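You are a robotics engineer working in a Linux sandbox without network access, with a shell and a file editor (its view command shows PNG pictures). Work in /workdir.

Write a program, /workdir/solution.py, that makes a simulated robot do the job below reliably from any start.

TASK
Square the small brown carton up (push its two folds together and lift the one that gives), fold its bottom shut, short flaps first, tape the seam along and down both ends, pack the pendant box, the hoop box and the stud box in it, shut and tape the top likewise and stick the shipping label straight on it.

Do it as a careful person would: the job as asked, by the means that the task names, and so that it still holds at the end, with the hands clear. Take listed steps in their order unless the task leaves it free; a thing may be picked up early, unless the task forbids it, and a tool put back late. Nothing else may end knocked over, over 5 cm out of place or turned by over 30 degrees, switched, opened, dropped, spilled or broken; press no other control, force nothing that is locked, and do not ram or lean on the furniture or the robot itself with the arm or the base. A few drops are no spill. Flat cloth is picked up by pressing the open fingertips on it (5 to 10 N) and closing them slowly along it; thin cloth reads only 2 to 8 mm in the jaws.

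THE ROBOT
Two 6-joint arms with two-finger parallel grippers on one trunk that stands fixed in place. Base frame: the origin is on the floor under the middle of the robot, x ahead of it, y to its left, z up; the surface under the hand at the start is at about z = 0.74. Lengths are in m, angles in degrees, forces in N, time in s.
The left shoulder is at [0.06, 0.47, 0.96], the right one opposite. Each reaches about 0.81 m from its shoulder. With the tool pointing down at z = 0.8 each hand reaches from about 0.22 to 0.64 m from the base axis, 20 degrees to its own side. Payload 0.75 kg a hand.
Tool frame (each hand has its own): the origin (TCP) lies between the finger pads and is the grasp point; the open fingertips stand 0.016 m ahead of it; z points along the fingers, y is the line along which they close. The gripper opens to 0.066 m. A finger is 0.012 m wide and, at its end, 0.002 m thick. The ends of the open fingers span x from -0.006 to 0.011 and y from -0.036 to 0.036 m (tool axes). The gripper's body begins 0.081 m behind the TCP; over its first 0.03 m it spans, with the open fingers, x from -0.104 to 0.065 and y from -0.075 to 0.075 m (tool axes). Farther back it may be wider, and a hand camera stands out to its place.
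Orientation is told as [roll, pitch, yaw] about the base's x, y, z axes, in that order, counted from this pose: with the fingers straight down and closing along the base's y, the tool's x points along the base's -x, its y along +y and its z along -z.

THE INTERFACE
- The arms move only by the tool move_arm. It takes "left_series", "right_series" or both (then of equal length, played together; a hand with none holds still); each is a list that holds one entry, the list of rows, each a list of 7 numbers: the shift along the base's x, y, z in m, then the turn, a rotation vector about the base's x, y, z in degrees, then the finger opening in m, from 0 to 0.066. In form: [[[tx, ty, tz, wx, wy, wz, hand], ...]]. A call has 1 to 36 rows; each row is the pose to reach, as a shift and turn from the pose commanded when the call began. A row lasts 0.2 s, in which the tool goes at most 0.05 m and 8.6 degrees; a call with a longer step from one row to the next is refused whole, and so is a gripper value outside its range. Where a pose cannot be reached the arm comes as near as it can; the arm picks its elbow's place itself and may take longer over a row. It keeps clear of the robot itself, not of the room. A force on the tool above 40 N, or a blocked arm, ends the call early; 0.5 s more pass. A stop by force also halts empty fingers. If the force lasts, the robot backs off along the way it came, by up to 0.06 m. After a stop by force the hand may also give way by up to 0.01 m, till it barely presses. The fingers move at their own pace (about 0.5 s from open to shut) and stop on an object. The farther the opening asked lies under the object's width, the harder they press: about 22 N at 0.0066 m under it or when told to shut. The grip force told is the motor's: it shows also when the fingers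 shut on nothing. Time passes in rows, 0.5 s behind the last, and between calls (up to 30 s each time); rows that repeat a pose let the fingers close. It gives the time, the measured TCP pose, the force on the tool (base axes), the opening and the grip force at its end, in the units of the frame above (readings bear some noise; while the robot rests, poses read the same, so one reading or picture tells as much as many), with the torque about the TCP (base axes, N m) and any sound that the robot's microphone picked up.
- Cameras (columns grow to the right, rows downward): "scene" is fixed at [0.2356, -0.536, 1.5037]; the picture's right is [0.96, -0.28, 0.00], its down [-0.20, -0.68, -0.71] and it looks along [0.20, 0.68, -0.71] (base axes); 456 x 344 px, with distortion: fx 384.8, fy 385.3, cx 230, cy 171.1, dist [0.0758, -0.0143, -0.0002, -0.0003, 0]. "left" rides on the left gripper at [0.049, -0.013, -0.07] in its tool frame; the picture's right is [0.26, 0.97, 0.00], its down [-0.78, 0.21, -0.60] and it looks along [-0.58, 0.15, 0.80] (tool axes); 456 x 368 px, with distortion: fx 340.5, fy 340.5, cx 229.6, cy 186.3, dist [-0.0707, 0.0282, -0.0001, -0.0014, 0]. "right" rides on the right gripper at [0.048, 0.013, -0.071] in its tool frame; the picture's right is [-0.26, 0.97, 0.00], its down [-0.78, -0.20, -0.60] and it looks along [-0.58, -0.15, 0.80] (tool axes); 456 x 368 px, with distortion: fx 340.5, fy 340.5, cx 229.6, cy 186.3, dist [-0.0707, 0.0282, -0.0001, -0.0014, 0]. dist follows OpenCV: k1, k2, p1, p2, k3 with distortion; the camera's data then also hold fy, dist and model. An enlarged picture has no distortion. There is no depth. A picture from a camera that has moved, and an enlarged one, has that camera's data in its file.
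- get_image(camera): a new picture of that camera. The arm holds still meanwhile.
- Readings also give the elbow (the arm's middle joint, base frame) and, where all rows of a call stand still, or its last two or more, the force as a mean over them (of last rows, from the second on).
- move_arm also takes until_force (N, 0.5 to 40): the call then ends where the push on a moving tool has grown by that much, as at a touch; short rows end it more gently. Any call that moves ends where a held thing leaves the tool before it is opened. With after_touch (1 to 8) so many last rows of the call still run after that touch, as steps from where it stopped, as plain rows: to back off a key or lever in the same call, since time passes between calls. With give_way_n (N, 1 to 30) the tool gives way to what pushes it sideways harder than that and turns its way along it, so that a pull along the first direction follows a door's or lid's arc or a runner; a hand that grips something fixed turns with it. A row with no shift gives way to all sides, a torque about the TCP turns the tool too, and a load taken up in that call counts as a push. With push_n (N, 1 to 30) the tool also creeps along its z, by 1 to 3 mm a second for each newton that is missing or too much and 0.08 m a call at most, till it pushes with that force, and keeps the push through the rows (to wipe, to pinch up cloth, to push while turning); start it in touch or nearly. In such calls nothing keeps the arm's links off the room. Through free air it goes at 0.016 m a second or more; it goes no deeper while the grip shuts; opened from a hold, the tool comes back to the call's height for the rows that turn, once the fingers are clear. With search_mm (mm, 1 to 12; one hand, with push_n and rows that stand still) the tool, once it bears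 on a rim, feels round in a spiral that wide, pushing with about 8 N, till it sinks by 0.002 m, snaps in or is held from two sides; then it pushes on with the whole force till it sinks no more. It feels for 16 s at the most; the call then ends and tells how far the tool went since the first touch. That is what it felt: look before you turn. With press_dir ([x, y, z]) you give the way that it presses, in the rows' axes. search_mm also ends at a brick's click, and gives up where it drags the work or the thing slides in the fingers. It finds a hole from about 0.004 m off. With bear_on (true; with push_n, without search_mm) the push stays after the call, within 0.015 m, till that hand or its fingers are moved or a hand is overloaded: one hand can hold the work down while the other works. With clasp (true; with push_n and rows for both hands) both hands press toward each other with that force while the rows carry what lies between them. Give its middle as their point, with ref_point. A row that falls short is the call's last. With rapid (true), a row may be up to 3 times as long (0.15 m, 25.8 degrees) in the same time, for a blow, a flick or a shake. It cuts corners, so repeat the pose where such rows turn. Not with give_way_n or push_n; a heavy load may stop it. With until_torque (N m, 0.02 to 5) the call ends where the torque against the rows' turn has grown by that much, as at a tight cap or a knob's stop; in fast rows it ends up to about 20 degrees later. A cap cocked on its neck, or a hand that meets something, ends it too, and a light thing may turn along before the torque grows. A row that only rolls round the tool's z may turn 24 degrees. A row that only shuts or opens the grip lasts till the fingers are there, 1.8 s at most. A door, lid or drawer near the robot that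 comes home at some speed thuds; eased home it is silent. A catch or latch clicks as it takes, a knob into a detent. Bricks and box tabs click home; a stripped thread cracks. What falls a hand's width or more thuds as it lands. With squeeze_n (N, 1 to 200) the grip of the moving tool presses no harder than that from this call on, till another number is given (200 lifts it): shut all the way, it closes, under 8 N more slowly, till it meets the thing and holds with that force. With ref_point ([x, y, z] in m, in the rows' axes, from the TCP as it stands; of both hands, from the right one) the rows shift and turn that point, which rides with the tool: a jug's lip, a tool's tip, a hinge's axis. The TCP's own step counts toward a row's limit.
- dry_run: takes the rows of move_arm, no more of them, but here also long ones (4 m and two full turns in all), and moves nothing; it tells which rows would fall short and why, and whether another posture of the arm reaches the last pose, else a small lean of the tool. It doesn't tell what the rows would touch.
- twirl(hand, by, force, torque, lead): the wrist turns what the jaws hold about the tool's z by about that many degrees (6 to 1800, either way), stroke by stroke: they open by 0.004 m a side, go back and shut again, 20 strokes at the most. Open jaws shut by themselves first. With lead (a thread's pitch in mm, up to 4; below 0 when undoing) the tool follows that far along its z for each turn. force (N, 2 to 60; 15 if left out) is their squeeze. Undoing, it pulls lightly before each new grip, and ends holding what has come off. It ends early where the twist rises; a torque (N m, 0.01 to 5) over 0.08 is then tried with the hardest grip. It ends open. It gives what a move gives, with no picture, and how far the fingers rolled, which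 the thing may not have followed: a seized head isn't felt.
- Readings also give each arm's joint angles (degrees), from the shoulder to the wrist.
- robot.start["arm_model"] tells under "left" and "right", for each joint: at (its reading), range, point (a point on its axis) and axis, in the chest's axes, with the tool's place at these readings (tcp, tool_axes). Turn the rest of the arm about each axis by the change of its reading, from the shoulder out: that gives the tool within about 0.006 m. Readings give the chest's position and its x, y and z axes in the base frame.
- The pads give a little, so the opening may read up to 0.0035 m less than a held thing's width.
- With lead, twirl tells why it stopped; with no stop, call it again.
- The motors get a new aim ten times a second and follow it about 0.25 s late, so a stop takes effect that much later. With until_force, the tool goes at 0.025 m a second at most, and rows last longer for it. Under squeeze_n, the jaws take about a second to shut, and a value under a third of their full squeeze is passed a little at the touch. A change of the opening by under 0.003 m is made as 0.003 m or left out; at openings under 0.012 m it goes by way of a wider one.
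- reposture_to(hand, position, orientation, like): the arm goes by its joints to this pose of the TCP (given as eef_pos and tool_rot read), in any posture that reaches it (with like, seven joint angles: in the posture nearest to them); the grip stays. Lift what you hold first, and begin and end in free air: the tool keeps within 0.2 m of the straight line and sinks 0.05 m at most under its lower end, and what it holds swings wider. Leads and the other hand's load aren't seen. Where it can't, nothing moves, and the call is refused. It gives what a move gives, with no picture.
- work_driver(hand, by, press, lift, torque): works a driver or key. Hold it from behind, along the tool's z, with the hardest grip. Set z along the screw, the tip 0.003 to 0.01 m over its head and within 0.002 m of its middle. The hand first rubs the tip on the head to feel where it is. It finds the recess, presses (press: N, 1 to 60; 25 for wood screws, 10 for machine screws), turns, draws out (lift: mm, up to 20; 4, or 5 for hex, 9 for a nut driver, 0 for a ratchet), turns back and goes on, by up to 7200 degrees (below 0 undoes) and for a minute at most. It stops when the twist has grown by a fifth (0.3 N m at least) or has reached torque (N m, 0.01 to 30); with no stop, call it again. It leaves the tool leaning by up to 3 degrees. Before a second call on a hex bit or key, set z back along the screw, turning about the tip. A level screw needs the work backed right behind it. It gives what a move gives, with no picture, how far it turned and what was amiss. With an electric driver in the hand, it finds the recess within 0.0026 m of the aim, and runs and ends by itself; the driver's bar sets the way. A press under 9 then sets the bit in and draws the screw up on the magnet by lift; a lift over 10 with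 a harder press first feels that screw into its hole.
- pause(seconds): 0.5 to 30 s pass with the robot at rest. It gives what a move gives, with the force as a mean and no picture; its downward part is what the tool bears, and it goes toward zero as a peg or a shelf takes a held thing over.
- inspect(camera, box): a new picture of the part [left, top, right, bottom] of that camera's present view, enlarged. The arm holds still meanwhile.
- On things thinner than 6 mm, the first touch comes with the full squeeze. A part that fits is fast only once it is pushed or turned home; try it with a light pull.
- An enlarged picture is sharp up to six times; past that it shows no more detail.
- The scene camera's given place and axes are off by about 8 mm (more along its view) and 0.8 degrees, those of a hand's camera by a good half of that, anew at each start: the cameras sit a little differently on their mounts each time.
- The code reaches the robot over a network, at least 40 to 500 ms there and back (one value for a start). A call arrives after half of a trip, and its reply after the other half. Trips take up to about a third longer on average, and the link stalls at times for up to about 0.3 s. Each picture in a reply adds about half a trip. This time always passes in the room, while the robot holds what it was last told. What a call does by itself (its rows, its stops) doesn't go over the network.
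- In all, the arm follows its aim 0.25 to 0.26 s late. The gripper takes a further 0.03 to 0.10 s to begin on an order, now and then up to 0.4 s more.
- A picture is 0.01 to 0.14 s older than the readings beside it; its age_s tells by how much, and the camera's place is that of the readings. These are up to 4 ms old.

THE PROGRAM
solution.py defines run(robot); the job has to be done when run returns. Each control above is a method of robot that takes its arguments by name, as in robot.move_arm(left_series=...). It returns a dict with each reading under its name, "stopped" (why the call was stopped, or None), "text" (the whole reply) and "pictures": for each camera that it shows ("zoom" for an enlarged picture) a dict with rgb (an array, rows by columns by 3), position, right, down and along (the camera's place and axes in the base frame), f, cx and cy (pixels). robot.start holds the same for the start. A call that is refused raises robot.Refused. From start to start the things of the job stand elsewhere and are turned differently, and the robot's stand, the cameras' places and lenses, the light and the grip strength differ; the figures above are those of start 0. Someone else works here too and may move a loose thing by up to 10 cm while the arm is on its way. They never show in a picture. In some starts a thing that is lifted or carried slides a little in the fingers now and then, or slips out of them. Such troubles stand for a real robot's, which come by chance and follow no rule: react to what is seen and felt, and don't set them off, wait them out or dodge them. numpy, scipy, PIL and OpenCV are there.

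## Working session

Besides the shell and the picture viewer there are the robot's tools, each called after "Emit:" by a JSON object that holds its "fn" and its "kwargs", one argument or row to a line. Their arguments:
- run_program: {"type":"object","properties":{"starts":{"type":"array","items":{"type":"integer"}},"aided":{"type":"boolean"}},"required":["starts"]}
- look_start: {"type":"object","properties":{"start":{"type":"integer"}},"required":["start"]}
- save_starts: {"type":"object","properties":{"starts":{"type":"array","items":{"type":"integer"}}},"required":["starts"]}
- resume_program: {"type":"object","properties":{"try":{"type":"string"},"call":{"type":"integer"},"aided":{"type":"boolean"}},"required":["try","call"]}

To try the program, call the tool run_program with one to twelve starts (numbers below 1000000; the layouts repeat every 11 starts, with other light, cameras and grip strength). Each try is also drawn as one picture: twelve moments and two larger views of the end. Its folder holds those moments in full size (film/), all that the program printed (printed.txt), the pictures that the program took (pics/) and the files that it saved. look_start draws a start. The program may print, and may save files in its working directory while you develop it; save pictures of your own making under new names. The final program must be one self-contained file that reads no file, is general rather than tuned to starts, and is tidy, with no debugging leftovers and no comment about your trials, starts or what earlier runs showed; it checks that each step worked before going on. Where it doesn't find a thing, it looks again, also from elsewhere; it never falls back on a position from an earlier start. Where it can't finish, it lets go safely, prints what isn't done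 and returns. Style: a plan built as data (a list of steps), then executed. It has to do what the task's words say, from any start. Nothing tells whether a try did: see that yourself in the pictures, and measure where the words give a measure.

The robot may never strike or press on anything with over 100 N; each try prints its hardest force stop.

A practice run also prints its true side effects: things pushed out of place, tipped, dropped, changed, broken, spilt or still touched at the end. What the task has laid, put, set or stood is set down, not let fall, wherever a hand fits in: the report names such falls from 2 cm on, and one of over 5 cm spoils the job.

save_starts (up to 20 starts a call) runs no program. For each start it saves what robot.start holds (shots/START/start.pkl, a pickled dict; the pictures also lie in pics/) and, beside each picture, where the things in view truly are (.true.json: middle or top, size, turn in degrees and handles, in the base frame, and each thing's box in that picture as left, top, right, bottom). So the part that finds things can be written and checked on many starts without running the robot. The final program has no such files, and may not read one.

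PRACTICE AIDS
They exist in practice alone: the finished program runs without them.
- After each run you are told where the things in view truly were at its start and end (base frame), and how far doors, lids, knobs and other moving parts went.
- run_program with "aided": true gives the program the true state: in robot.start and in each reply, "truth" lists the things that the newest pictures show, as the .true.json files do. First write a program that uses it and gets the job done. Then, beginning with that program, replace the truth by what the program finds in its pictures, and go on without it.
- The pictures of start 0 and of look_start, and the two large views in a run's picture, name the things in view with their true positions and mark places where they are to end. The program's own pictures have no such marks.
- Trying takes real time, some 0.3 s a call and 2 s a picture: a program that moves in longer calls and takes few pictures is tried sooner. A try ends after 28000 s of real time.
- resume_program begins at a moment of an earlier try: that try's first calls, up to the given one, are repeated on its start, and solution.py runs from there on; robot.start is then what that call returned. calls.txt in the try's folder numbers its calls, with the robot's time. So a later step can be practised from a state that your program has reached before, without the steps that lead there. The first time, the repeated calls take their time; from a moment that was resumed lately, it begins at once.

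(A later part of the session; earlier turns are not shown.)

View /workdir/pics/m.png

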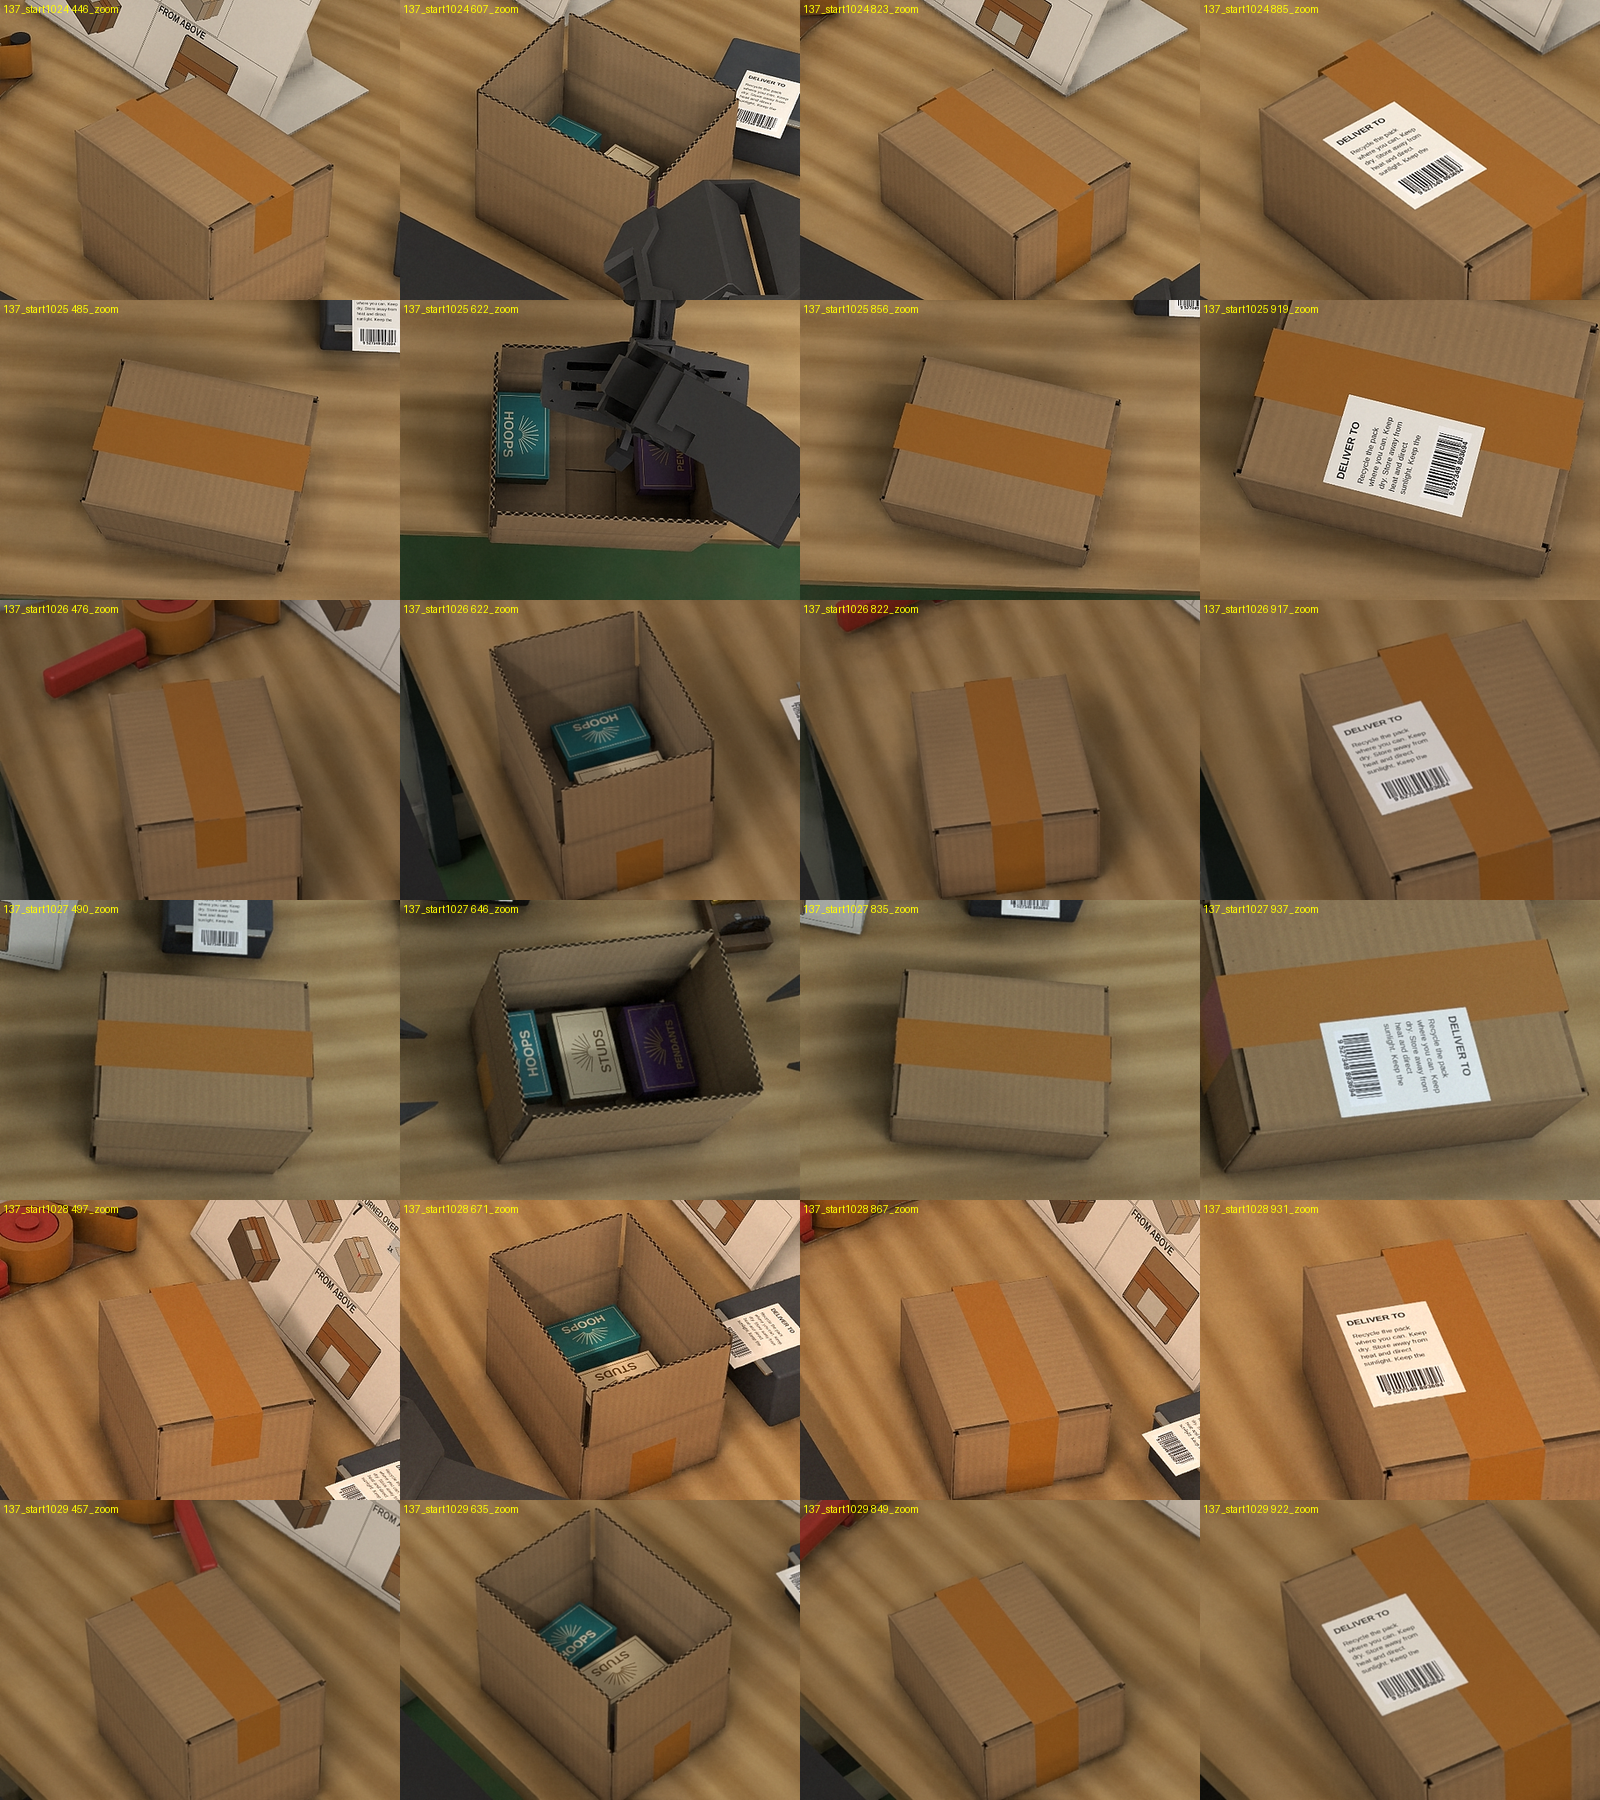

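Emit:
{"fn": "run_program", "kwargs": {
  "starts": [1030,1031,1032,1033,1034,1035]
}}

```text
start 1030: the program ran to its end; ended at 1125 s after 587 calls; force stops 0; side effects: none; picture: runs/138_start1030/film.png
truly, at the start (base frame, m): pendant box middle [0.26, -0.044, 0.757], turned 0.0 degrees; small brown carton inside top [0.33, 0.275, 0.818], turned -90.0 degrees; hoop box middle [0.549, 0.082, 0.757], turned -180.0 degrees; stud box middle [0.413, -0.146, 0.757], turned 34.0 degrees; shipping label middle [0.563, -0.05, 0.815], turned -90.0 degrees; small brown carton left wall middle [0.37, 0.3, 0.748], turned to 2.0 degrees (shut 90.0, open 0.0); small brown carton left top flap middle [0.45, 0.3, 0.748], turned to 0.0 degrees (shut 90.0, open 0.0); small brown carton left bottom flap middle [0.29, 0.3, 0.748], turned to 0.0 degrees (shut 90.0, open 0.0); small brown carton front top flap middle [0.454, 0.275, 0.742], turned to 0.0 degrees (shut 90.0, open 0.0); small brown carton front bottom flap middle [0.286, 0.275, 0.742], turned to 0.0 degrees (shut 90.0, open 0.0); small brown carton back bottom flap middle [0.286, 0.125, 0.751], turned to 0.0 degrees (shut 90.0, open 0.0); small brown carton right wall middle [0.37, 0.1, 0.744], turned to 2.0 degrees (shut 90.0, open 0.0); small brown carton back wall middle [0.37, 0.125, 0.751], turned to 178.0 degrees (shut 90.0, open 0.0); red tape gun middle [0.404, 0.504, 0.769], turned 10.0 degrees; small brown carton back top flap middle [0.454, 0.125, 0.751], turned to 0.0 degrees (shut 90.0, open 0.0); small brown carton right top flap middle [0.45, 0.1, 0.744], turned to -0.0 degrees (shut 90.0, open 0.0)
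truly, at the end (base frame, m): pendant box middle [0.314, -0.482, 0.757], turned 92.0 degrees; small brown carton inside top [0.35, 0.287, 0.822], turned -88.0 degrees; hoop box middle [0.306, 0.011, 0.772], turned 84.0 degrees; stud box middle [0.317, -0.594, 0.757], turned 91.0 degrees; shipping label middle [0.563, -0.05, 0.815], turned -90.0 degrees; red tape gun middle [0.404, 0.504, 0.769], turned 10.0 degrees; small brown carton left bottom flap middle [0.309, 0.314, 0.753], turned to -0.0 degrees (shut 90.0, open 0.0); small brown carton front bottom flap middle [0.305, 0.289, 0.746], turned to 0.4 degrees (shut 90.0, open 0.0); small brown carton left wall middle [0.388, 0.316, 0.753], turned to 2.0 degrees (shut 90.0, open 0.0); small brown carton left top flap middle [0.468, 0.318, 0.753], turned to 0.0 degrees (shut 90.0, open 0.0); small brown carton front top flap middle [0.473, 0.293, 0.745], turned to -0.0 degrees (shut 90.0, open 0.0); hook bar middle [0.497, -0.52, 0.748], turned -90.0 degrees; small brown carton back bottom flap middle [0.31, 0.139, 0.749], turned to 0.4 degrees (shut 90.0, open 0.0); small brown carton back wall middle [0.393, 0.141, 0.749], turned to 178.0 degrees (shut 90.0, open 0.0)
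truly, parts that move: small brown carton left wall turns from 90 (shut) to 0 (open) degrees: 2 at the start, 2 to 2 on the way, 2 at the end; small brown carton left top flap turns from 90 (shut) to 0 (open) degrees: 0 at the start, 0 to 0 on the way, 0 at the end; small brown carton left bottom flap turns from 90 (shut) to 0 (open) degrees: 0 at the start, 0 to 0 on the way, -0 at the end; small brown carton front top flap turns from 90 (shut) to 0 (open) degrees: 0 at the start, 0 to 0 on the way, -0 at the end; small brown carton front bottom flap turns from 90 (shut) to 0 (open) degrees: 0 at the start, 0 to 0.4 on the way, 0.4 at the end; small brown carton back bottom flap turns from 90 (shut) to 0 (open) degrees: 0 at the start, 0 to 0.4 on the way, 0.4 at the end; small brown carton right wall turns from 90 (shut) to 0 (open) degrees: 2 at the start, 2 to 2 on the way, 2 at the end; small brown carton back wall turns from 90 (shut) to 0 (open) degrees: 178 at the start, 178 to 178 on the way, 178 at the end
clear_boxes: the hoop box is not to be seen
clear_boxes: the hoop box is not to be seen
clear_boxes: the hoop box is not to be seen
clear_boxes: the hoop box is not to be seen
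Not done: set the boxes aside; square the carton up; stand the carton bottom up; fold the bottom shut; tape the bottom; put the tape gun back; turn the carton over; pack the pendant box; pack the hoop box; pack the stud box; fold the top shut; tape the top; put the tape gun back; take the label; stick the label on

start 1031: the program ran to its end; ended at 1321 s after 875 calls; force stops 0; side effects: none; picture: runs/138_start1031/film.png
truly, at the start (base frame, m): small brown carton middle [0.394, 0.352, 0.742], turned -97.0 degrees; pendant box middle [0.268, 0.061, 0.757], turned 78.0 degrees; small brown carton inside top [0.355, 0.357, 0.818], turned -97.0 degrees; hoop box middle [0.376, -0.038, 0.757], turned 11.0 degrees; stud box middle [0.581, 0.184, 0.757], turned -147.0 degrees; shipping label middle [0.581, 0.043, 0.815], turned -86.0 degrees; small brown carton left bottom flap middle [0.318, 0.386, 0.748], turned to 0.0 degrees (shut 90.0, open 0.0); small brown carton right bottom flap middle [0.295, 0.187, 0.744], turned to -0.0 degrees (shut 90.0, open 0.0); small brown carton left wall middle [0.397, 0.377, 0.748], turned to 2.0 degrees (shut 90.0, open 0.0); small brown carton front bottom flap middle [0.311, 0.362, 0.742], turned to 0.0 degrees (shut 90.0, open 0.0); small brown carton right wall middle [0.374, 0.178, 0.744], turned to 2.0 degrees (shut 90.0, open 0.0); small brown carton back bottom flap middle [0.294, 0.213, 0.751], turned to 0.0 degrees (shut 90.0, open 0.0); small brown carton back wall middle [0.377, 0.203, 0.751], turned to 178.0 degrees (shut 90.0, open 0.0); small brown carton left top flap middle [0.477, 0.368, 0.748], turned to 0.0 degrees (shut 90.0, open 0.0); black fan pendant middle [0.505,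 -0.165, 0.77], turned -90.0 degrees; small brown carton front top flap middle [0.478, 0.342, 0.742], turned to 0.0 degrees (shut 90.0, open 0.0)
truly, at the end (base frame, m): small brown carton middle [0.479, 0.18, 0.787], turned -90.0 degrees; shipping label middle [0.357, 0.18, 0.835], turned -1.0 degrees; small brown carton left top flap middle [0.402, 0.243, 0.829], turned to 89.8 degrees (shut 90.0, open 0.0); small brown carton left wall middle [0.402, 0.282, 0.787], turned to 89.5 degrees (shut 90.0, open 0.0); small brown carton back top flap middle [0.363, 0.179, 0.833], turned to 90.1 degrees (shut 90.0, open 0.0); red tape gun middle [0.41, 0.658, 0.769], turned 9.0 degrees; small brown carton back wall middle [0.325, 0.179, 0.787], turned to 90.5 degrees (shut 90.0, open 0.0); small brown carton front top flap middle [0.44, 0.18, 0.833], turned to 90.1 degrees (shut 90.0, open 0.0); small brown carton right top flap middle [0.401, 0.116, 0.829], turned to 89.8 degrees (shut 90.0, open 0.0)
truly, parts that move: small brown carton left bottom flap turns from 90 (shut) to 0 (open) degrees: 0 at the start, 0 to 95.5 on the way, 89.7 at the end; small brown carton right bottom flap turns from 90 (shut) to 0 (open) degrees: -0 at the start, -0 to 95.1 on the way, 89.7 at the end; small brown carton left wall turns from 90 (shut) to 0 (open) degrees: 2 at the start, 2 to 135 on the way, 89.5 at the end; small brown carton front bottom flap turns from 90 (shut) to 0 (open) degrees: 0 at the start, -1.5 to 90.3 on the way, 90 at the end; small brown carton right wall turns from 90 (shut) to 0 (open) degrees: 2 at the start, 2 to 135 on the way, 89.5 at the end; small brown carton back bottom flap turns from 90 (shut) to 0 (open) degrees: 0 at the start, 0 to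 90.3 on the way, 90 at the end; small brown carton back wall turns from 90 (shut) to 0 (open) degrees: 178 at the start, 45 to 178 on the way, 90.5 at the end; small brown carton left top flap turns from 90 (shut) to 0 (open) degrees: 0 at the start, 0 to 94.5 on the way, 89.8 at the end

start 1032: the program crashed; ended at 1210 s after 798 calls; force stops 0; side effects: none; picture: runs/138_start1032/film.png
truly, at the start (base frame, m): pendant box middle [0.392, 0.043, 0.757], turned -158.0 degrees; small brown carton inside top [0.349, 0.346, 0.819], turned -92.0 degrees; hoop box middle [0.362, -0.093, 0.757], turned 152.0 degrees; stud box middle [0.539, -0.011, 0.757], turned 48.0 degrees; shipping label middle [0.658, 0.084, 0.815], turned -90.0 degrees; small brown carton left wall middle [0.389, 0.37, 0.748], turned to 2.0 degrees (shut 90.0, open 0.0); small brown carton left top flap middle [0.469, 0.368, 0.748], turned to 0.0 degrees (shut 90.0, open 0.0); small brown carton left bottom flap middle [0.31, 0.372, 0.748], turned to 0.0 degrees (shut 90.0, open 0.0); small brown carton front top flap middle [0.473, 0.342, 0.742], turned to -0.0 degrees (shut 90.0, open 0.0); small brown carton front bottom flap middle [0.305, 0.347, 0.742], turned to -0.0 degrees (shut 90.0, open 0.0); red tape gun middle [0.454, 0.604, 0.769], turned 10.0 degrees; small brown carton right bottom flap middle [0.304, 0.172, 0.744], turned to -0.0 degrees (shut 90.0, open 0.0); small brown carton right wall middle [0.384, 0.169, 0.744], turned to 2.0 degrees (shut 90.0, open 0.0); small brown carton back bottom flap middle [0.301, 0.197, 0.751], turned to 0.0 degrees (shut 90.0, open 0.0); small brown carton back wall middle [0.385, 0.195, 0.751], turned to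 178.0 degrees (shut 90.0, open 0.0); small brown carton back top flap middle [0.469, 0.193, 0.751], turned to 0.0 degrees (shut 90.0, open 0.0)
truly, at the end (base frame, m): small brown carton middle [0.436, -0.031, 0.787], turned -92.0 degrees; shipping label middle [0.658, 0.084, 0.815], turned -90.0 degrees; red tape gun middle [0.464, 0.599, 0.769], turned 4.0 degrees
truly, parts that move: small brown carton left wall turns from 90 (shut) to 0 (open) degrees: 2 at the start, 2 to 135 on the way, 87.5 at the end; small brown carton left top flap turns from 90 (shut) to 0 (open) degrees: 0 at the start, 0 to 93.4 on the way, 90 at the end; small brown carton left bottom flap turns from 90 (shut) to 0 (open) degrees: 0 at the start, 0 to 93.1 on the way, 89.7 at the end; small brown carton front top flap turns from 90 (shut) to 0 (open) degrees: -0 at the start, -0.6 to 90.3 on the way, 90.3 at the end; small brown carton front bottom flap turns from 90 (shut) to 0 (open) degrees: -0 at the start, -0 to 90.3 on the way, 90 at the end; small brown carton right bottom flap turns from 90 (shut) to 0 (open) degrees: -0 at the start, -0 to 93.1 on the way, 89.7 at the end; small brown carton right wall turns from 90 (shut) to 0 (open) degrees: 2 at the start, 2 to 135 on the way, 87.5 at the end; small brown carton back bottom flap turns from 90 (shut) to 0 (open) degrees: 0 at the start, 0 to 90.3 on the way, 90 at the end
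Traceback (most recent call last):
  File "solution.py", line 2315, in run
    if not job.do(steps):
           ~~~~~~^^^^^^^
  File "solution.py", line 2280, in do
    getattr(self, name)(*arguments)
    ~~~~~~~~~~~~~~~~~~~^^^^^^^^^^^^
  File "solution.py", line 2206, in take_label
    bot.grip(self.way[0], 0.024)
             ~~~~~~~~^^^
TypeError: 'NoneType' object is not subscriptable

start 1033: the program ran to its end; ended at 1405 s after 958 calls; force stops 0; side effects: none; picture: runs/138_start1033/film.png
truly, at the start (base frame, m): pendant box middle [0.347, 0.066, 0.757], turned 19.0 degrees; small brown carton inside top [0.286, 0.181, 0.819], turned 8.0 degrees; hoop box middle [0.242, -0.111, 0.757], turned -96.0 degrees; stud box middle [0.395, -0.042, 0.757], turned -25.0 degrees; shipping label middle [0.57, -0.018, 0.815], turned -106.0 degrees; small brown carton back top flap middle [0.416, 0.324, 0.751], turned to 0.0 degrees (shut 90.0, open 0.0); red tape gun middle [0.354, 0.504, 0.769], turned 10.0 degrees; small brown carton back wall middle [0.428, 0.241, 0.751], turned to 178.0 degrees (shut 90.0, open 0.0); leaflet middle [0.687, 0.31, 0.873], turned -95.0 degrees; small brown carton front top flap middle [0.268, 0.303, 0.742], turned to -0.0 degrees (shut 90.0, open 0.0); small brown carton left top flap middle [0.244, 0.295, 0.748], turned to 0.0 degrees (shut 90.0, open 0.0); small brown carton back bottom flap middle [0.44, 0.158, 0.751], turned to 0.0 degrees (shut 90.0, open 0.0); small brown carton front bottom flap middle [0.292, 0.137, 0.742], turned to -0.0 degrees (shut 90.0, open 0.0); small brown carton left bottom flap middle [0.266, 0.137, 0.748], turned to 0.0 degrees (shut 90.0, open 0.0); small brown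 carton left wall middle [0.255, 0.216, 0.748], turned to 2.0 degrees (shut 90.0, open 0.0); label feeder middle [0.607, -0.029, 0.777], turned -106.0 degrees
truly, at the end (base frame, m): small brown carton middle [0.449, -0.122, 0.787], turned -91.0 degrees; shipping label middle [0.329, -0.121, 0.835], turned 179.0 degrees; red tape gun middle [0.357, 0.505, 0.769], turned 17.0 degrees; hook bar middle [0.447, -0.52, 0.748], turned -90.0 degrees
truly, parts that move: small brown carton back top flap turns from 90 (shut) to 0 (open) degrees: 0 at the start, -0.3 to 90.3 on the way, 90.1 at the end; small brown carton back wall turns from 90 (shut) to 0 (open) degrees: 178 at the start, 45 to 178 on the way, 90.5 at the end; small brown carton front top flap turns from 90 (shut) to 0 (open) degrees: -0 at the start, -1.5 to 90.3 on the way, 90.1 at the end; small brown carton left top flap turns from 90 (shut) to 0 (open) degrees: 0 at the start, 0 to 96 on the way, 89.8 at the end; small brown carton back bottom flap turns from 90 (shut) to 0 (open) degrees: 0 at the start, -0.1 to 90.3 on the way, 90 at the end; small brown carton front bottom flap turns from 90 (shut) to 0 (open) degrees: -0 at the start, -0.7 to 90.3 on the way, 90 at the end; small brown carton left bottom flap turns from 90 (shut) to 0 (open) degrees: 0 at the start, 0 to 96.6 on the way, 89.7 at the end; small brown carton left wall turns from 90 (shut) to 0 (open) degrees: 2 at the start, 2 to 135 on the way, 89.5 at the end
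take_gun: stopped in row 10 (left hand): the held thing left the tool; the commanded pose is now the measured one

start 1034: the program ran to its end; ended at 1568 s after 832 calls; force stops 0; side effects: none; picture: runs/138_start1034/film.png
truly, at the start (base frame, m): pendant box middle [0.341, -0.163, 0.757], turned 95.0 degrees; small brown carton inside top [0.482, 0.287, 0.818], turned -123.0 degrees; hoop box middle [0.337, -0.034, 0.757], turned -151.0 degrees; stud box middle [0.439, -0.15, 0.757], turned 72.0 degrees; shipping label middle [0.536, -0.062, 0.815], turned -85.0 degrees; small brown carton back bottom flap middle [0.364, 0.185, 0.751], turned to 0.0 degrees (shut 90.0, open 0.0); small brown carton front bottom flap middle [0.445, 0.311, 0.742], turned to 0.0 degrees (shut 90.0, open 0.0); small brown carton left bottom flap middle [0.462, 0.33, 0.748], turned to 0.0 degrees (shut 90.0, open 0.0); small brown carton back wall middle [0.434, 0.14, 0.751], turned to 178.0 degrees (shut 90.0, open 0.0); small brown carton left wall middle [0.529, 0.287, 0.748], turned to 2.0 degrees (shut 90.0, open 0.0); small brown carton right wall middle [0.421, 0.119, 0.744], turned to 2.0 degrees (shut 90.0, open 0.0); small brown carton back top flap middle [0.505, 0.095, 0.751], turned to 0.0 degrees (shut 90.0, open 0.0); small brown carton left top flap middle [0.596, 0.244, 0.748], turned to 0.0 degrees (shut 90.0, open 0.0); small brown carton front top flap middle [0.586, 0.221, 0.742], turned to 0.0 degrees (shut 90.0, open 0.0); small brown carton right top flap middle [0.488, 0.076, 0.744], turned to -0.0 degrees (shut 90.0, open 0.0); label feeder middle [0.574, -0.058, 0.777], turned -85.0 degrees
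truly, at the end (base frame, m): shipping label middle [0.358, 0.129, 0.835], turned -12.0 degrees; red tape gun middle [0.466, 0.51, 0.769], turned 16.0 degrees; small brown carton left wall middle [0.413, 0.222, 0.787], turned to 89.6 degrees (shut 90.0, open 0.0); small brown carton left top flap middle [0.406, 0.184, 0.829], turned to 89.9 degrees (shut 90.0, open 0.0); small brown carton back top flap middle [0.356, 0.128, 0.833], turned to 90.3 degrees (shut 90.0, open 0.0); small brown carton back wall middle [0.319, 0.135, 0.787], turned to 90.4 degrees (shut 90.0, open 0.0); small brown carton front top flap middle [0.432, 0.115, 0.833], turned to 90.1 degrees (shut 90.0, open 0.0)
truly, parts that move: small brown carton back bottom flap turns from 90 (shut) to 0 (open) degrees: 0 at the start, 0 to 90.3 on the way, 90 at the end; small brown carton front bottom flap turns from 90 (shut) to 0 (open) degrees: 0 at the start, 0 to 90.3 on the way, 90 at the end; small brown carton left bottom flap turns from 90 (shut) to 0 (open) degrees: 0 at the start, 0 to 95.8 on the way, 89.7 at the end; small brown carton back wall turns from 90 (shut) to 0 (open) degrees: 178 at the start, 45 to 178 on the way, 90.4 at the end; small brown carton left wall turns from 90 (shut) to 0 (open) degrees: 2 at the start, 2 to 135 on the way, 89.6 at the end; small brown carton right wall turns from 90 (shut) to 0 (open) degrees: 2 at the start, 2 to 135 on the way, 89.6 at the end; small brown carton back top flap turns from 90 (shut) to 0 (open) degrees: 0 at the start, -3 to 90.3 on the way, 90.3 at the end; small brown carton left top flap turns from 90 (shut) to 0 (open) degrees: 0 at the start, 0 to 94.4 on the way, 89.9 at the end

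start 1035: the program ran to its end; ended at 1424 s after 809 calls; force stops 0; side effects: none; picture: runs/138_start1035/film.png
truly, at the start (base frame, m): pendant box middle [0.272, -0.022, 0.757], turned 99.0 degrees; small brown carton inside top [0.376, 0.25, 0.818], turned -82.0 degrees; hoop box middle [0.381, -0.129, 0.757], turned -95.0 degrees; stud box middle [0.269, -0.157, 0.757], turned 151.0 degrees; shipping label middle [0.536, -0.104, 0.815], turned -77.0 degrees; small brown carton back bottom flap middle [0.354, 0.095, 0.751], turned to 0.0 degrees (shut 90.0, open 0.0); small brown carton back wall middle [0.437, 0.107, 0.751], turned to 178.0 degrees (shut 90.0, open 0.0); small brown carton front bottom flap middle [0.332, 0.243, 0.742], turned to 0.0 degrees (shut 90.0, open 0.0); small brown carton left bottom flap middle [0.332, 0.269, 0.748], turned to 0.0 degrees (shut 90.0, open 0.0); small brown carton left wall middle [0.411, 0.281, 0.748], turned to 2.0 degrees (shut 90.0, open 0.0); small brown carton right bottom flap middle [0.362, 0.071, 0.744], turned to -0.0 degrees (shut 90.0, open 0.0); small brown carton right wall middle [0.441, 0.082, 0.744], turned to 2.0 degrees (shut 90.0, open 0.0); small brown carton back top flap middle [0.52, 0.12, 0.751], turned to 0.0 degrees (shut 90.0, open 0.0); small brown carton left top flap middle [0.491, 0.292, 0.748], turned to 0.0 degrees (shut 90.0, open 0.0); small brown carton front top flap middle [0.498, 0.268, 0.742], turned to 0.0 degrees (shut 90.0, open 0.0); small brown carton right top flap middle [0.52, 0.094, 0.744], turned to -0.0 degrees (shut 90.0, open 0.0)
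truly, at the end (base frame, m): small brown carton middle [0.465, 0.102, 0.787], turned -102.0 degrees; shipping label middle [0.351, 0.123, 0.835], turned -12.0 degrees; red tape gun middle [0.413, 0.532, 0.769], turned -6.0 degrees; small brown carton left wall middle [0.41, 0.217, 0.787], turned to 89.6 degrees (shut 90.0, open 0.0); small brown carton left top flap middle [0.403, 0.179, 0.829], turned to 90.0 degrees (shut 90.0, open 0.0); small brown carton back top flap middle [0.352, 0.125, 0.833], turned to 90.3 degrees (shut 90.0, open 0.0); small brown carton back wall middle [0.315, 0.132, 0.787], turned to 90.4 degrees (shut 90.0, open 0.0); hook bar middle [0.497, -0.52, 0.748], turned -90.0 degrees; small brown carton front top flap middle [0.428, 0.11, 0.833], turned to 90.2 degrees (shut 90.0, open 0.0)
truly, parts that move: small brown carton back bottom flap turns from 90 (shut) to 0 (open) degrees: 0 at the start, 0 to 90.3 on the way, 90 at the end; small brown carton back wall turns from 90 (shut) to 0 (open) degrees: 178 at the start, 45 to 178 on the way, 90.4 at the end; small brown carton front bottom flap turns from 90 (shut) to 0 (open) degrees: 0 at the start, -1.7 to 90.3 on the way, 90 at the end; small brown carton left bottom flap turns from 90 (shut) to 0 (open) degrees: 0 at the start, 0 to 96.9 on the way, 89.7 at the end; small brown carton left wall turns from 90 (shut) to 0 (open) degrees: 2 at the start, 2 to 135 on the way, 89.6 at the end; small brown carton right bottom flap turns from 90 (shut) to 0 (open) degrees: -0 at the start, -0 to 96.4 on the way, 89.7 at the end; small brown carton right wall turns from 90 (shut) to 0 (open) degrees: 2 at the start, 2 to 135 on the way, 89.6 at the end; small brown carton back top flap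 turns from 90 (shut) to 0 (open) degrees: 0 at the start, -1 to 90.3 on the way, 90.3 at the end
```

View /workdir/runs/138_start1030/film.png

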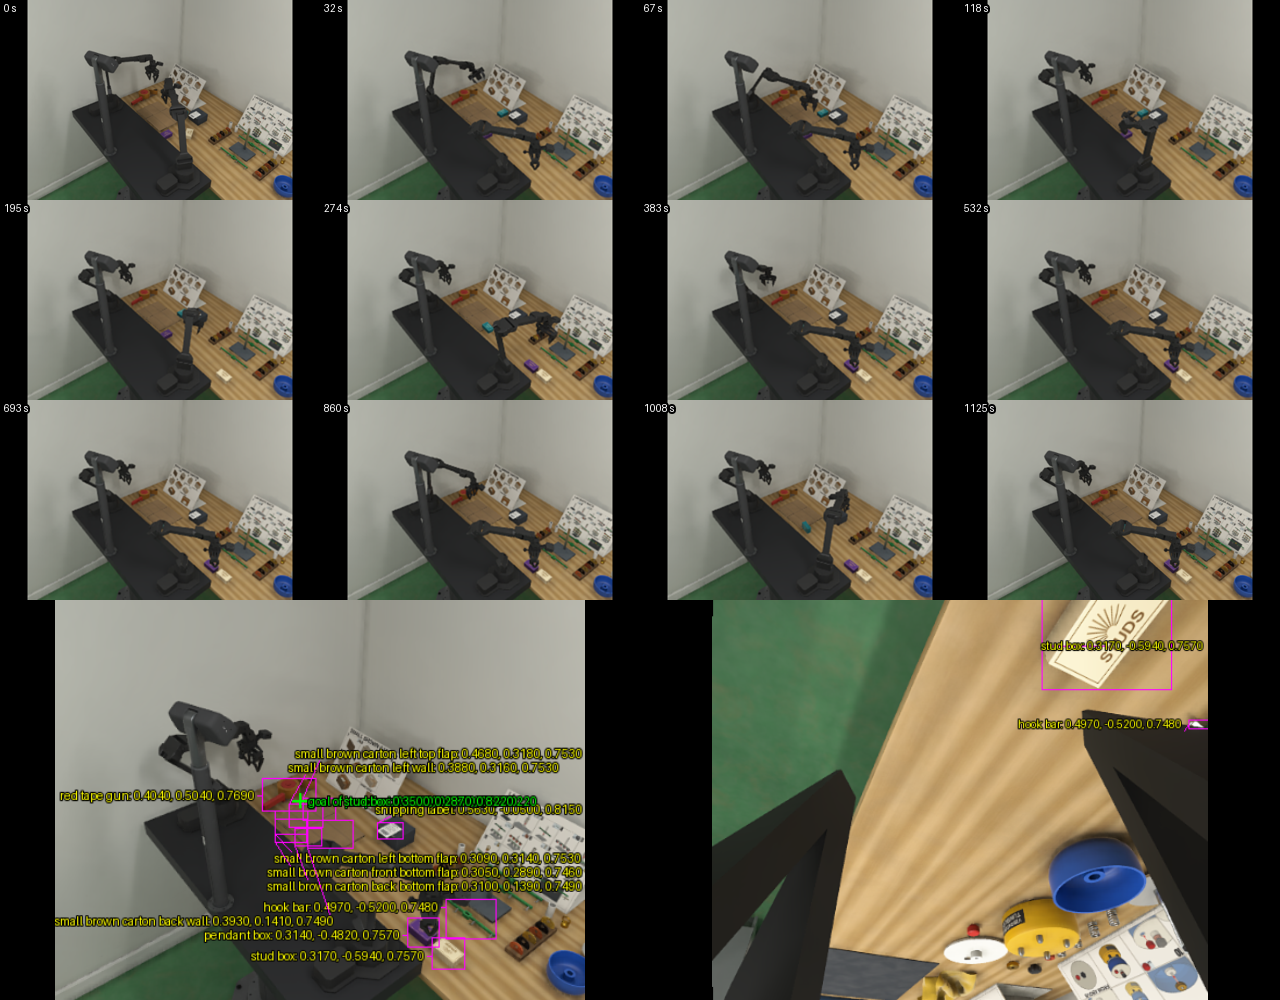

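```bash
cd /workdir && cat src/k_label.py && cat src/y_plan.py
```

```text
# ---------------------------------------------------------------- the label

BITE = 0.012            # how far the fingers take the label's free end
LABEL_ASIDE = 0.038     # of its middle from the seam, so that it lies on one flap
PEEL = [(0.008, 0.008), (0, 0.02), (-0.01, 0.04), (-0.03, 0.07)]    # the fingertips' way: inward and up
# As it is laid: the height of its far end, the angle at which it rises to the fingers, and their lean.
LAY = [(0.04, 35, 62), (0.01, 35, 62), (0, 35, 62), (0, 26, 63), (0, 18, 65), (0, 10, 67), (0, 3, 68)]


class Labelling(Carrying):
    def peel_route(self, hand, roll, swing, _):
        along, axes = self.label.axes[:, 0], tilt(self.label.values[2] + swing, 62, roll)
        return [by_tip(self.label.tip + (BITE + inward) * along + up * UP, axes, None if up or inward else 0.024)
                for inward, up in ((-0.06, 0.04), (-0.035, 0), (0, 0), *PEEL)]

    def over_label(self, hand, flap, u, up):
        """A point over the label's place, so far from its middle toward the hand that brings it."""
        return self.on_carton(-hand.sign * u, flap * LABEL_ASIDE, 1.5 * CARD + up)

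    def lay_route(self, hand, roll, swing, flap, skew=0.0):
        """The label hangs from the fingers: its far end lands first, and the rest is laid down about it."""
        back = -hand.sign * toward(self.carton.values[2] - skew)
        return [by_tip(self.over_label(hand, flap, -LABEL[0] / 2, up) + arc(rise, back, LABEL[0] - BITE),
                       tilt(heading(-back) + swing, lean, roll)) for up, rise, lean in LAY]

    def press_pose(self, hand, flap, u, up):
        """The pose of the other hand."""
        return by_tip(self.over_label(hand, flap, u, up), tilt(heading(-hand.sign * self.carton.axes[:, 0]), 35, 180), 0.03)

    def label_way(self):
        """The hand, its roll and the flap with which the label can be brought to the carton as it stands."""
        def works(hand, roll, swing, flap):
            other, way = self.hands[hand is self.left], (hand, roll, swing, flap)
            pressing = [self.press_pose(hand, flap, u, up) for u, up in ((-0.03, 0.06), (-0.03, 0), (0.035, 0))]
            routes = ((hand, self.peel_route(*way), ['label']), (hand, self.lay_route(*way), ['carton']),
                      (other, pressing, ['carton']))
            return all(self.bot.posture_for(*route, 0.012) is not None for route in routes)

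        self.note(self.carton)
        ways = [(hand, roll, swing, flap) for swing in (0, 12, -12) for hand in (self.right, self.left)
                for roll in (90, -90) for flap in (-1, 1)]
        return next((way for way in ways if works(*way)), None)

    def place_for_label(self):
        """Moves the carton, if it stands where the hand must be to take the label."""
        def free(place):
            far_wall = at_height(place, TABLE) + [[0.08, y, 0] for y in (-0.1, 0, 0.1)]
            return self.bot.blocks['label'].distance(far_wall).min() > 0.04

        def reaches(hand, place):
            poses = [self.at_end(hand, rolled(place, -90), gap) for gap in (0.16, 0.1)]
            return self.bot.posture_for(hand, poses, ['carton']) is not None

        carton, values = self.carton, self.carton.values
        if self.label_way():
            return
        places = [np.array([x, y, -90]) for x in np.arange(max(self.edge + 0.08, 0.31), 0.43, 0.03)
                  for y in np.arange(-0.15, 0.25, 0.03)]
        for place in sorted(places, key=lambda place: norm(place[:2] - values[:2])):
            carton.values = np.r_[place, values[3:]]
            if free(place) and self.label_way() and all(reaches(hand, place) for hand in self.hands):
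                carton.values = values
                self.note(carton)
                return self.shove(place)
        raise Failed('the label and the carton cannot both be reached')

    def take_label(self):
        """Pinches the label's free end and peels it off its feeder."""
        bot, self.way = self.bot, self.label_way()
        self.park()
        bot.grip(self.way[0], 0.024)
        hand, poses = self.approach(self.label, self.peel_route, [self.way])
        bot.fly(hand, poses[1], step=0.012)
        bot.settle({hand: hand.p})
        bot.track(hand, [(poses[1][0] / 2 + poses[2][0] / 2,), poses[2]], 0.006, step=0.006)
        bot.grip(hand, 0)
        bot.go(hand, *poses[3:], step=0.005)

    def label_skew(self, length):
        """Sees how far from straight the label lies on the carton, over that length. None if it does not show."""
        hand, _, _, flap = self.way
        laid = LaidLabel(np.r_[self.over_label(hand, flap, 0, 0)[:2], self.carton.values[2] + 90 - 90 * hand.sign], length)
        view = self.eyes.zoom(laid.centre, laid.radius)
        if view and laid.update([view], far=False):
            return wrap(laid.values[2] - self.carton.values[2], 180)

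    def lay_label(self):
        """Lays the label on a flap, and again if it is not straight."""
        bot, hand, total = self.bot, self.way[0], 0
        hand.load = np.array([[0, 0, 0.05, 0.03], [0, 0, 0.08, 0.03]])
        _, poses = self.approach(self.carton, self.lay_route, [self.way], free=[self.hands[hand is self.left]])
        hand.load = NOTHING
        for last in (False, False, True):
            bot.fly(hand, poses[1], step=0.01)
            bot.track(hand, poses[1:], 0.006, step=0.005)
            skew = self.label_skew(0.06)
            if last or skew is None or abs(skew) < 2.5:
                return
            bot.go(hand, *poses[-2:0:-1], step=0.006)
            total += skew
            poses = self.lay_route(*self.way, total)

    def stick_label(self):
        """The other hand presses the label on, which also frees it from the fingers."""
        bot, (hand, _, _, flap) = self.bot, self.way
        other = self.hands[hand is self.left]

        def press(u):
            bot.go(other, self.press_pose(hand, flap, u, 0.015), step=0.012)
            pose = other.pressing(self.press_pose(hand, flap, u, 0), -12 * UP, self.over_label(hand, flap, u, 0))
            bot.go(other, pose, step=0.005)

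        def lift():
            bot.go(other, (other.pos + 0.015 * UP, other.rot), step=0.008)

        bot.travel(other, [self.press_pose(hand, flap, u, up) for u, up in ((-0.03, 0.06), (-0.03, 0), (0.035, 0))], ['carton'])
        bot.fly(other, self.press_pose(hand, flap, -0.03, 0.02))
        press(-0.03)
        lift()
        press(0.003)
        bot.grip(hand, 0.012)
        back = -hand.sign * self.carton.axes[:, 0]
        bot.shift(hand, 0.05 * back, step=0.004)
        bot.fly(hand, (hand.p + 0.04 * back + 0.04 * UP,))
        for u in (0.02, 0.036, -0.015, -0.038):
            lift()
            press(u)
        lift()
        bot.fly(other, (other.p + 0.05 * UP,))
        self.park()
        self.find(self.carton)
        skew = self.label_skew(LABEL[0])
        if skew is None or abs(skew) > 6:
            raise Failed('the label does not lie straight on the carton')


# ---------------------------------------------------------------- the plan

class Job(Erecting, Taping, Packing, Labelling):
    def do(self, steps):
        """Carries out the steps of one stage, and begins it again where one of them fails."""
        for _ in range(ATTEMPTS):
            try:
                for name, *arguments in steps:
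                    getattr(self, name)(*arguments)
                return True
            except (Failed, ValueError) as trouble:
                print(f'{name}: {trouble}')
                self.let_go()
        return False


ATTEMPTS = 4
FOLDING = [('place_for_folding',), ('fold_short_flaps',), ('hold_short_flaps',), ('fold_near_flap',), ('fold_far_flap',)]
TAPING = [('place_for_taping',), ('take_gun',), ('raise_gun',), ('hold_top',), ('start_tape',), ('run_tape',), ('end_tape',),
          ('lay_gun',), ('check_tape',)]
PLAN = [
    ('find the things', [('survey',)]),
    ('set the boxes aside', [('clear_boxes',)]),
    ('square the carton up', [('see_blank',), ('slide_blank',), ('lift_fold',), ('overbend',)]),
    ('stand the carton bottom up', [('stand_up',)]),
    ('fold the bottom shut', FOLDING),
    ('tape the bottom', TAPING),
    ('put the tape gun back', [('restore_gun',)]),
    ('turn the carton over', [('turn_over',)]),
    ('pack the pendant box', [('place_for_packing',), ('pack', 'pendant box', 1)]),
    ('pack the hoop box', [('place_for_packing',), ('pack', 'hoop box', -1)]),
    ('pack the stud box', [('place_for_packing',), ('pack', 'stud box', 0)]),
    ('fold the top shut', FOLDING),
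    ('tape the top', TAPING),
    ('put the tape gun back', [('restore_gun',)]),
    ('take the label', [('place_for_label',), ('take_label',)]),
    ('stick the label on', [('lay_label',), ('stick_label',)]),
]


def run(robot):
    job = Job(robot)
    for number, (_, steps) in enumerate(PLAN):
        if not job.do(steps):
            print('Not done:', '; '.join(what for what, _ in PLAN[number:]))
            return
```

```bash
cd /workdir && cat src/f_boxes.py
```

```text
# ---------------------------------------------------------------- the boxes

BOX_GRIP = LID - 0.002      # the TCP's height on a box


class Boxes(Bench):
    def holds_box(self, hand):
        return BOX[1] - 0.008 < hand.width < BOX[1] + 0.005

    def take_box(self, hand, pose):
        self.bot.fly(hand, (pose[0] + 0.028 * UP,), step=0.02)
        self.bot.settle({hand: hand.p})
        self.bot.go(hand, pose, step=0.008)
        self.bot.grip(hand, 0)

    def approach_box(self, box, route, options, ignore):
        """Brings a hand to a box. One that it does not get at is first drawn out into the open."""
        for _ in range(2):
            with contextlib.suppress(Failed):
                return self.approach(box, route, options, ignore)
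            way = np.array([self.lane[0], max(box.values[1], -0.6), LID]) - box.centre
            self.drag(box, (self.right, self.left), np.zeros(3), LID, [way.clip(-0.07, 0.07)])
        return self.approach(box, route, options, ignore)

    def move_box(self, box, goal, via):
        """Carries a box low over the table and sets it down lengthwise to the robot's side."""
        def route(hand, way, lean, roll, end):
            axes = tilt(box.values[2] + way, lean, roll)
            grip, low = at_height(box.centre, BOX_GRIP), BOX_GRIP + 0.019
            return [(grip + 0.08 * UP + 0.04 * axes[:, 0], axes, OPEN), (grip, axes), (at_height(grip, low), axes),
                    (at_height(via, low), tilt(end, lean, roll)), (at_height(goal, low),), (at_height(goal, BOX_GRIP),)]

        def options(hand):
            return [(hand, way, lean, roll, end) for lean in (0, 15, 28) for roll in (0, 180) for way in (0, 180)
                    for end in (90, -90)]

        ignore = (*self.boxes, 'label', 'carton')
        for _ in range(6):
            if norm(box.centre - at_height(goal, LID)) < 0.02 and abs(wrap(box.values[2] - 90, 180)) < 15:
                return
            beside = box.centre + np.outer([-0.055, 0.055], box.axes[:, 1])
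            if self.bot.blocks['label'].distance(beside).min() < 0.005:
                self.drag(box, (self.right, self.left), np.zeros(3), LID, [-0.06 * self.label.axes[:, 0]])
                continue
            hand, stop = self.right, goal
            if self.choose(route, options(hand), ignore) is None:
                self.park(self.right)
                hand, stop, kept = self.left, np.array([self.edge + 0.12, 0]), (goal, via)
                goal = via = stop
            _, poses = self.approach_box(box, route, options(hand), ignore)
            self.take_box(hand, poses[1])
            try:
                height = hand.pos[2]
                if self.holds_box(hand):
                    self.bot.fly(hand, *poses[2:5], step=0.025)
                    self.bot.go(hand, (at_height(hand.p, height + 0.001),), step=0.005)
                    box.values = np.r_[stop, 90]
            except Failed:
                box.values = np.r_[hand.pos[:2], heading(hand.rot[:, 1]) - 90]
            self.bot.grip(hand, OPEN)
            self.bot.fly(hand, (hand.p + 0.08 * UP,))
            self.find(box)
            if hand is self.left:
                goal, via = kept
                self.park(hand)
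        raise Failed(f'the {box.name} does not get out of the way')

    def clear_boxes(self):
        """Lines the boxes up at the right, to make room for the carton."""
        for y, name in zip((-0.6, -0.49, -0.38), self.queue):
            self.move_box(self.boxes[name], np.array([self.lane[0], y]), self.lane)
        self.park()
```

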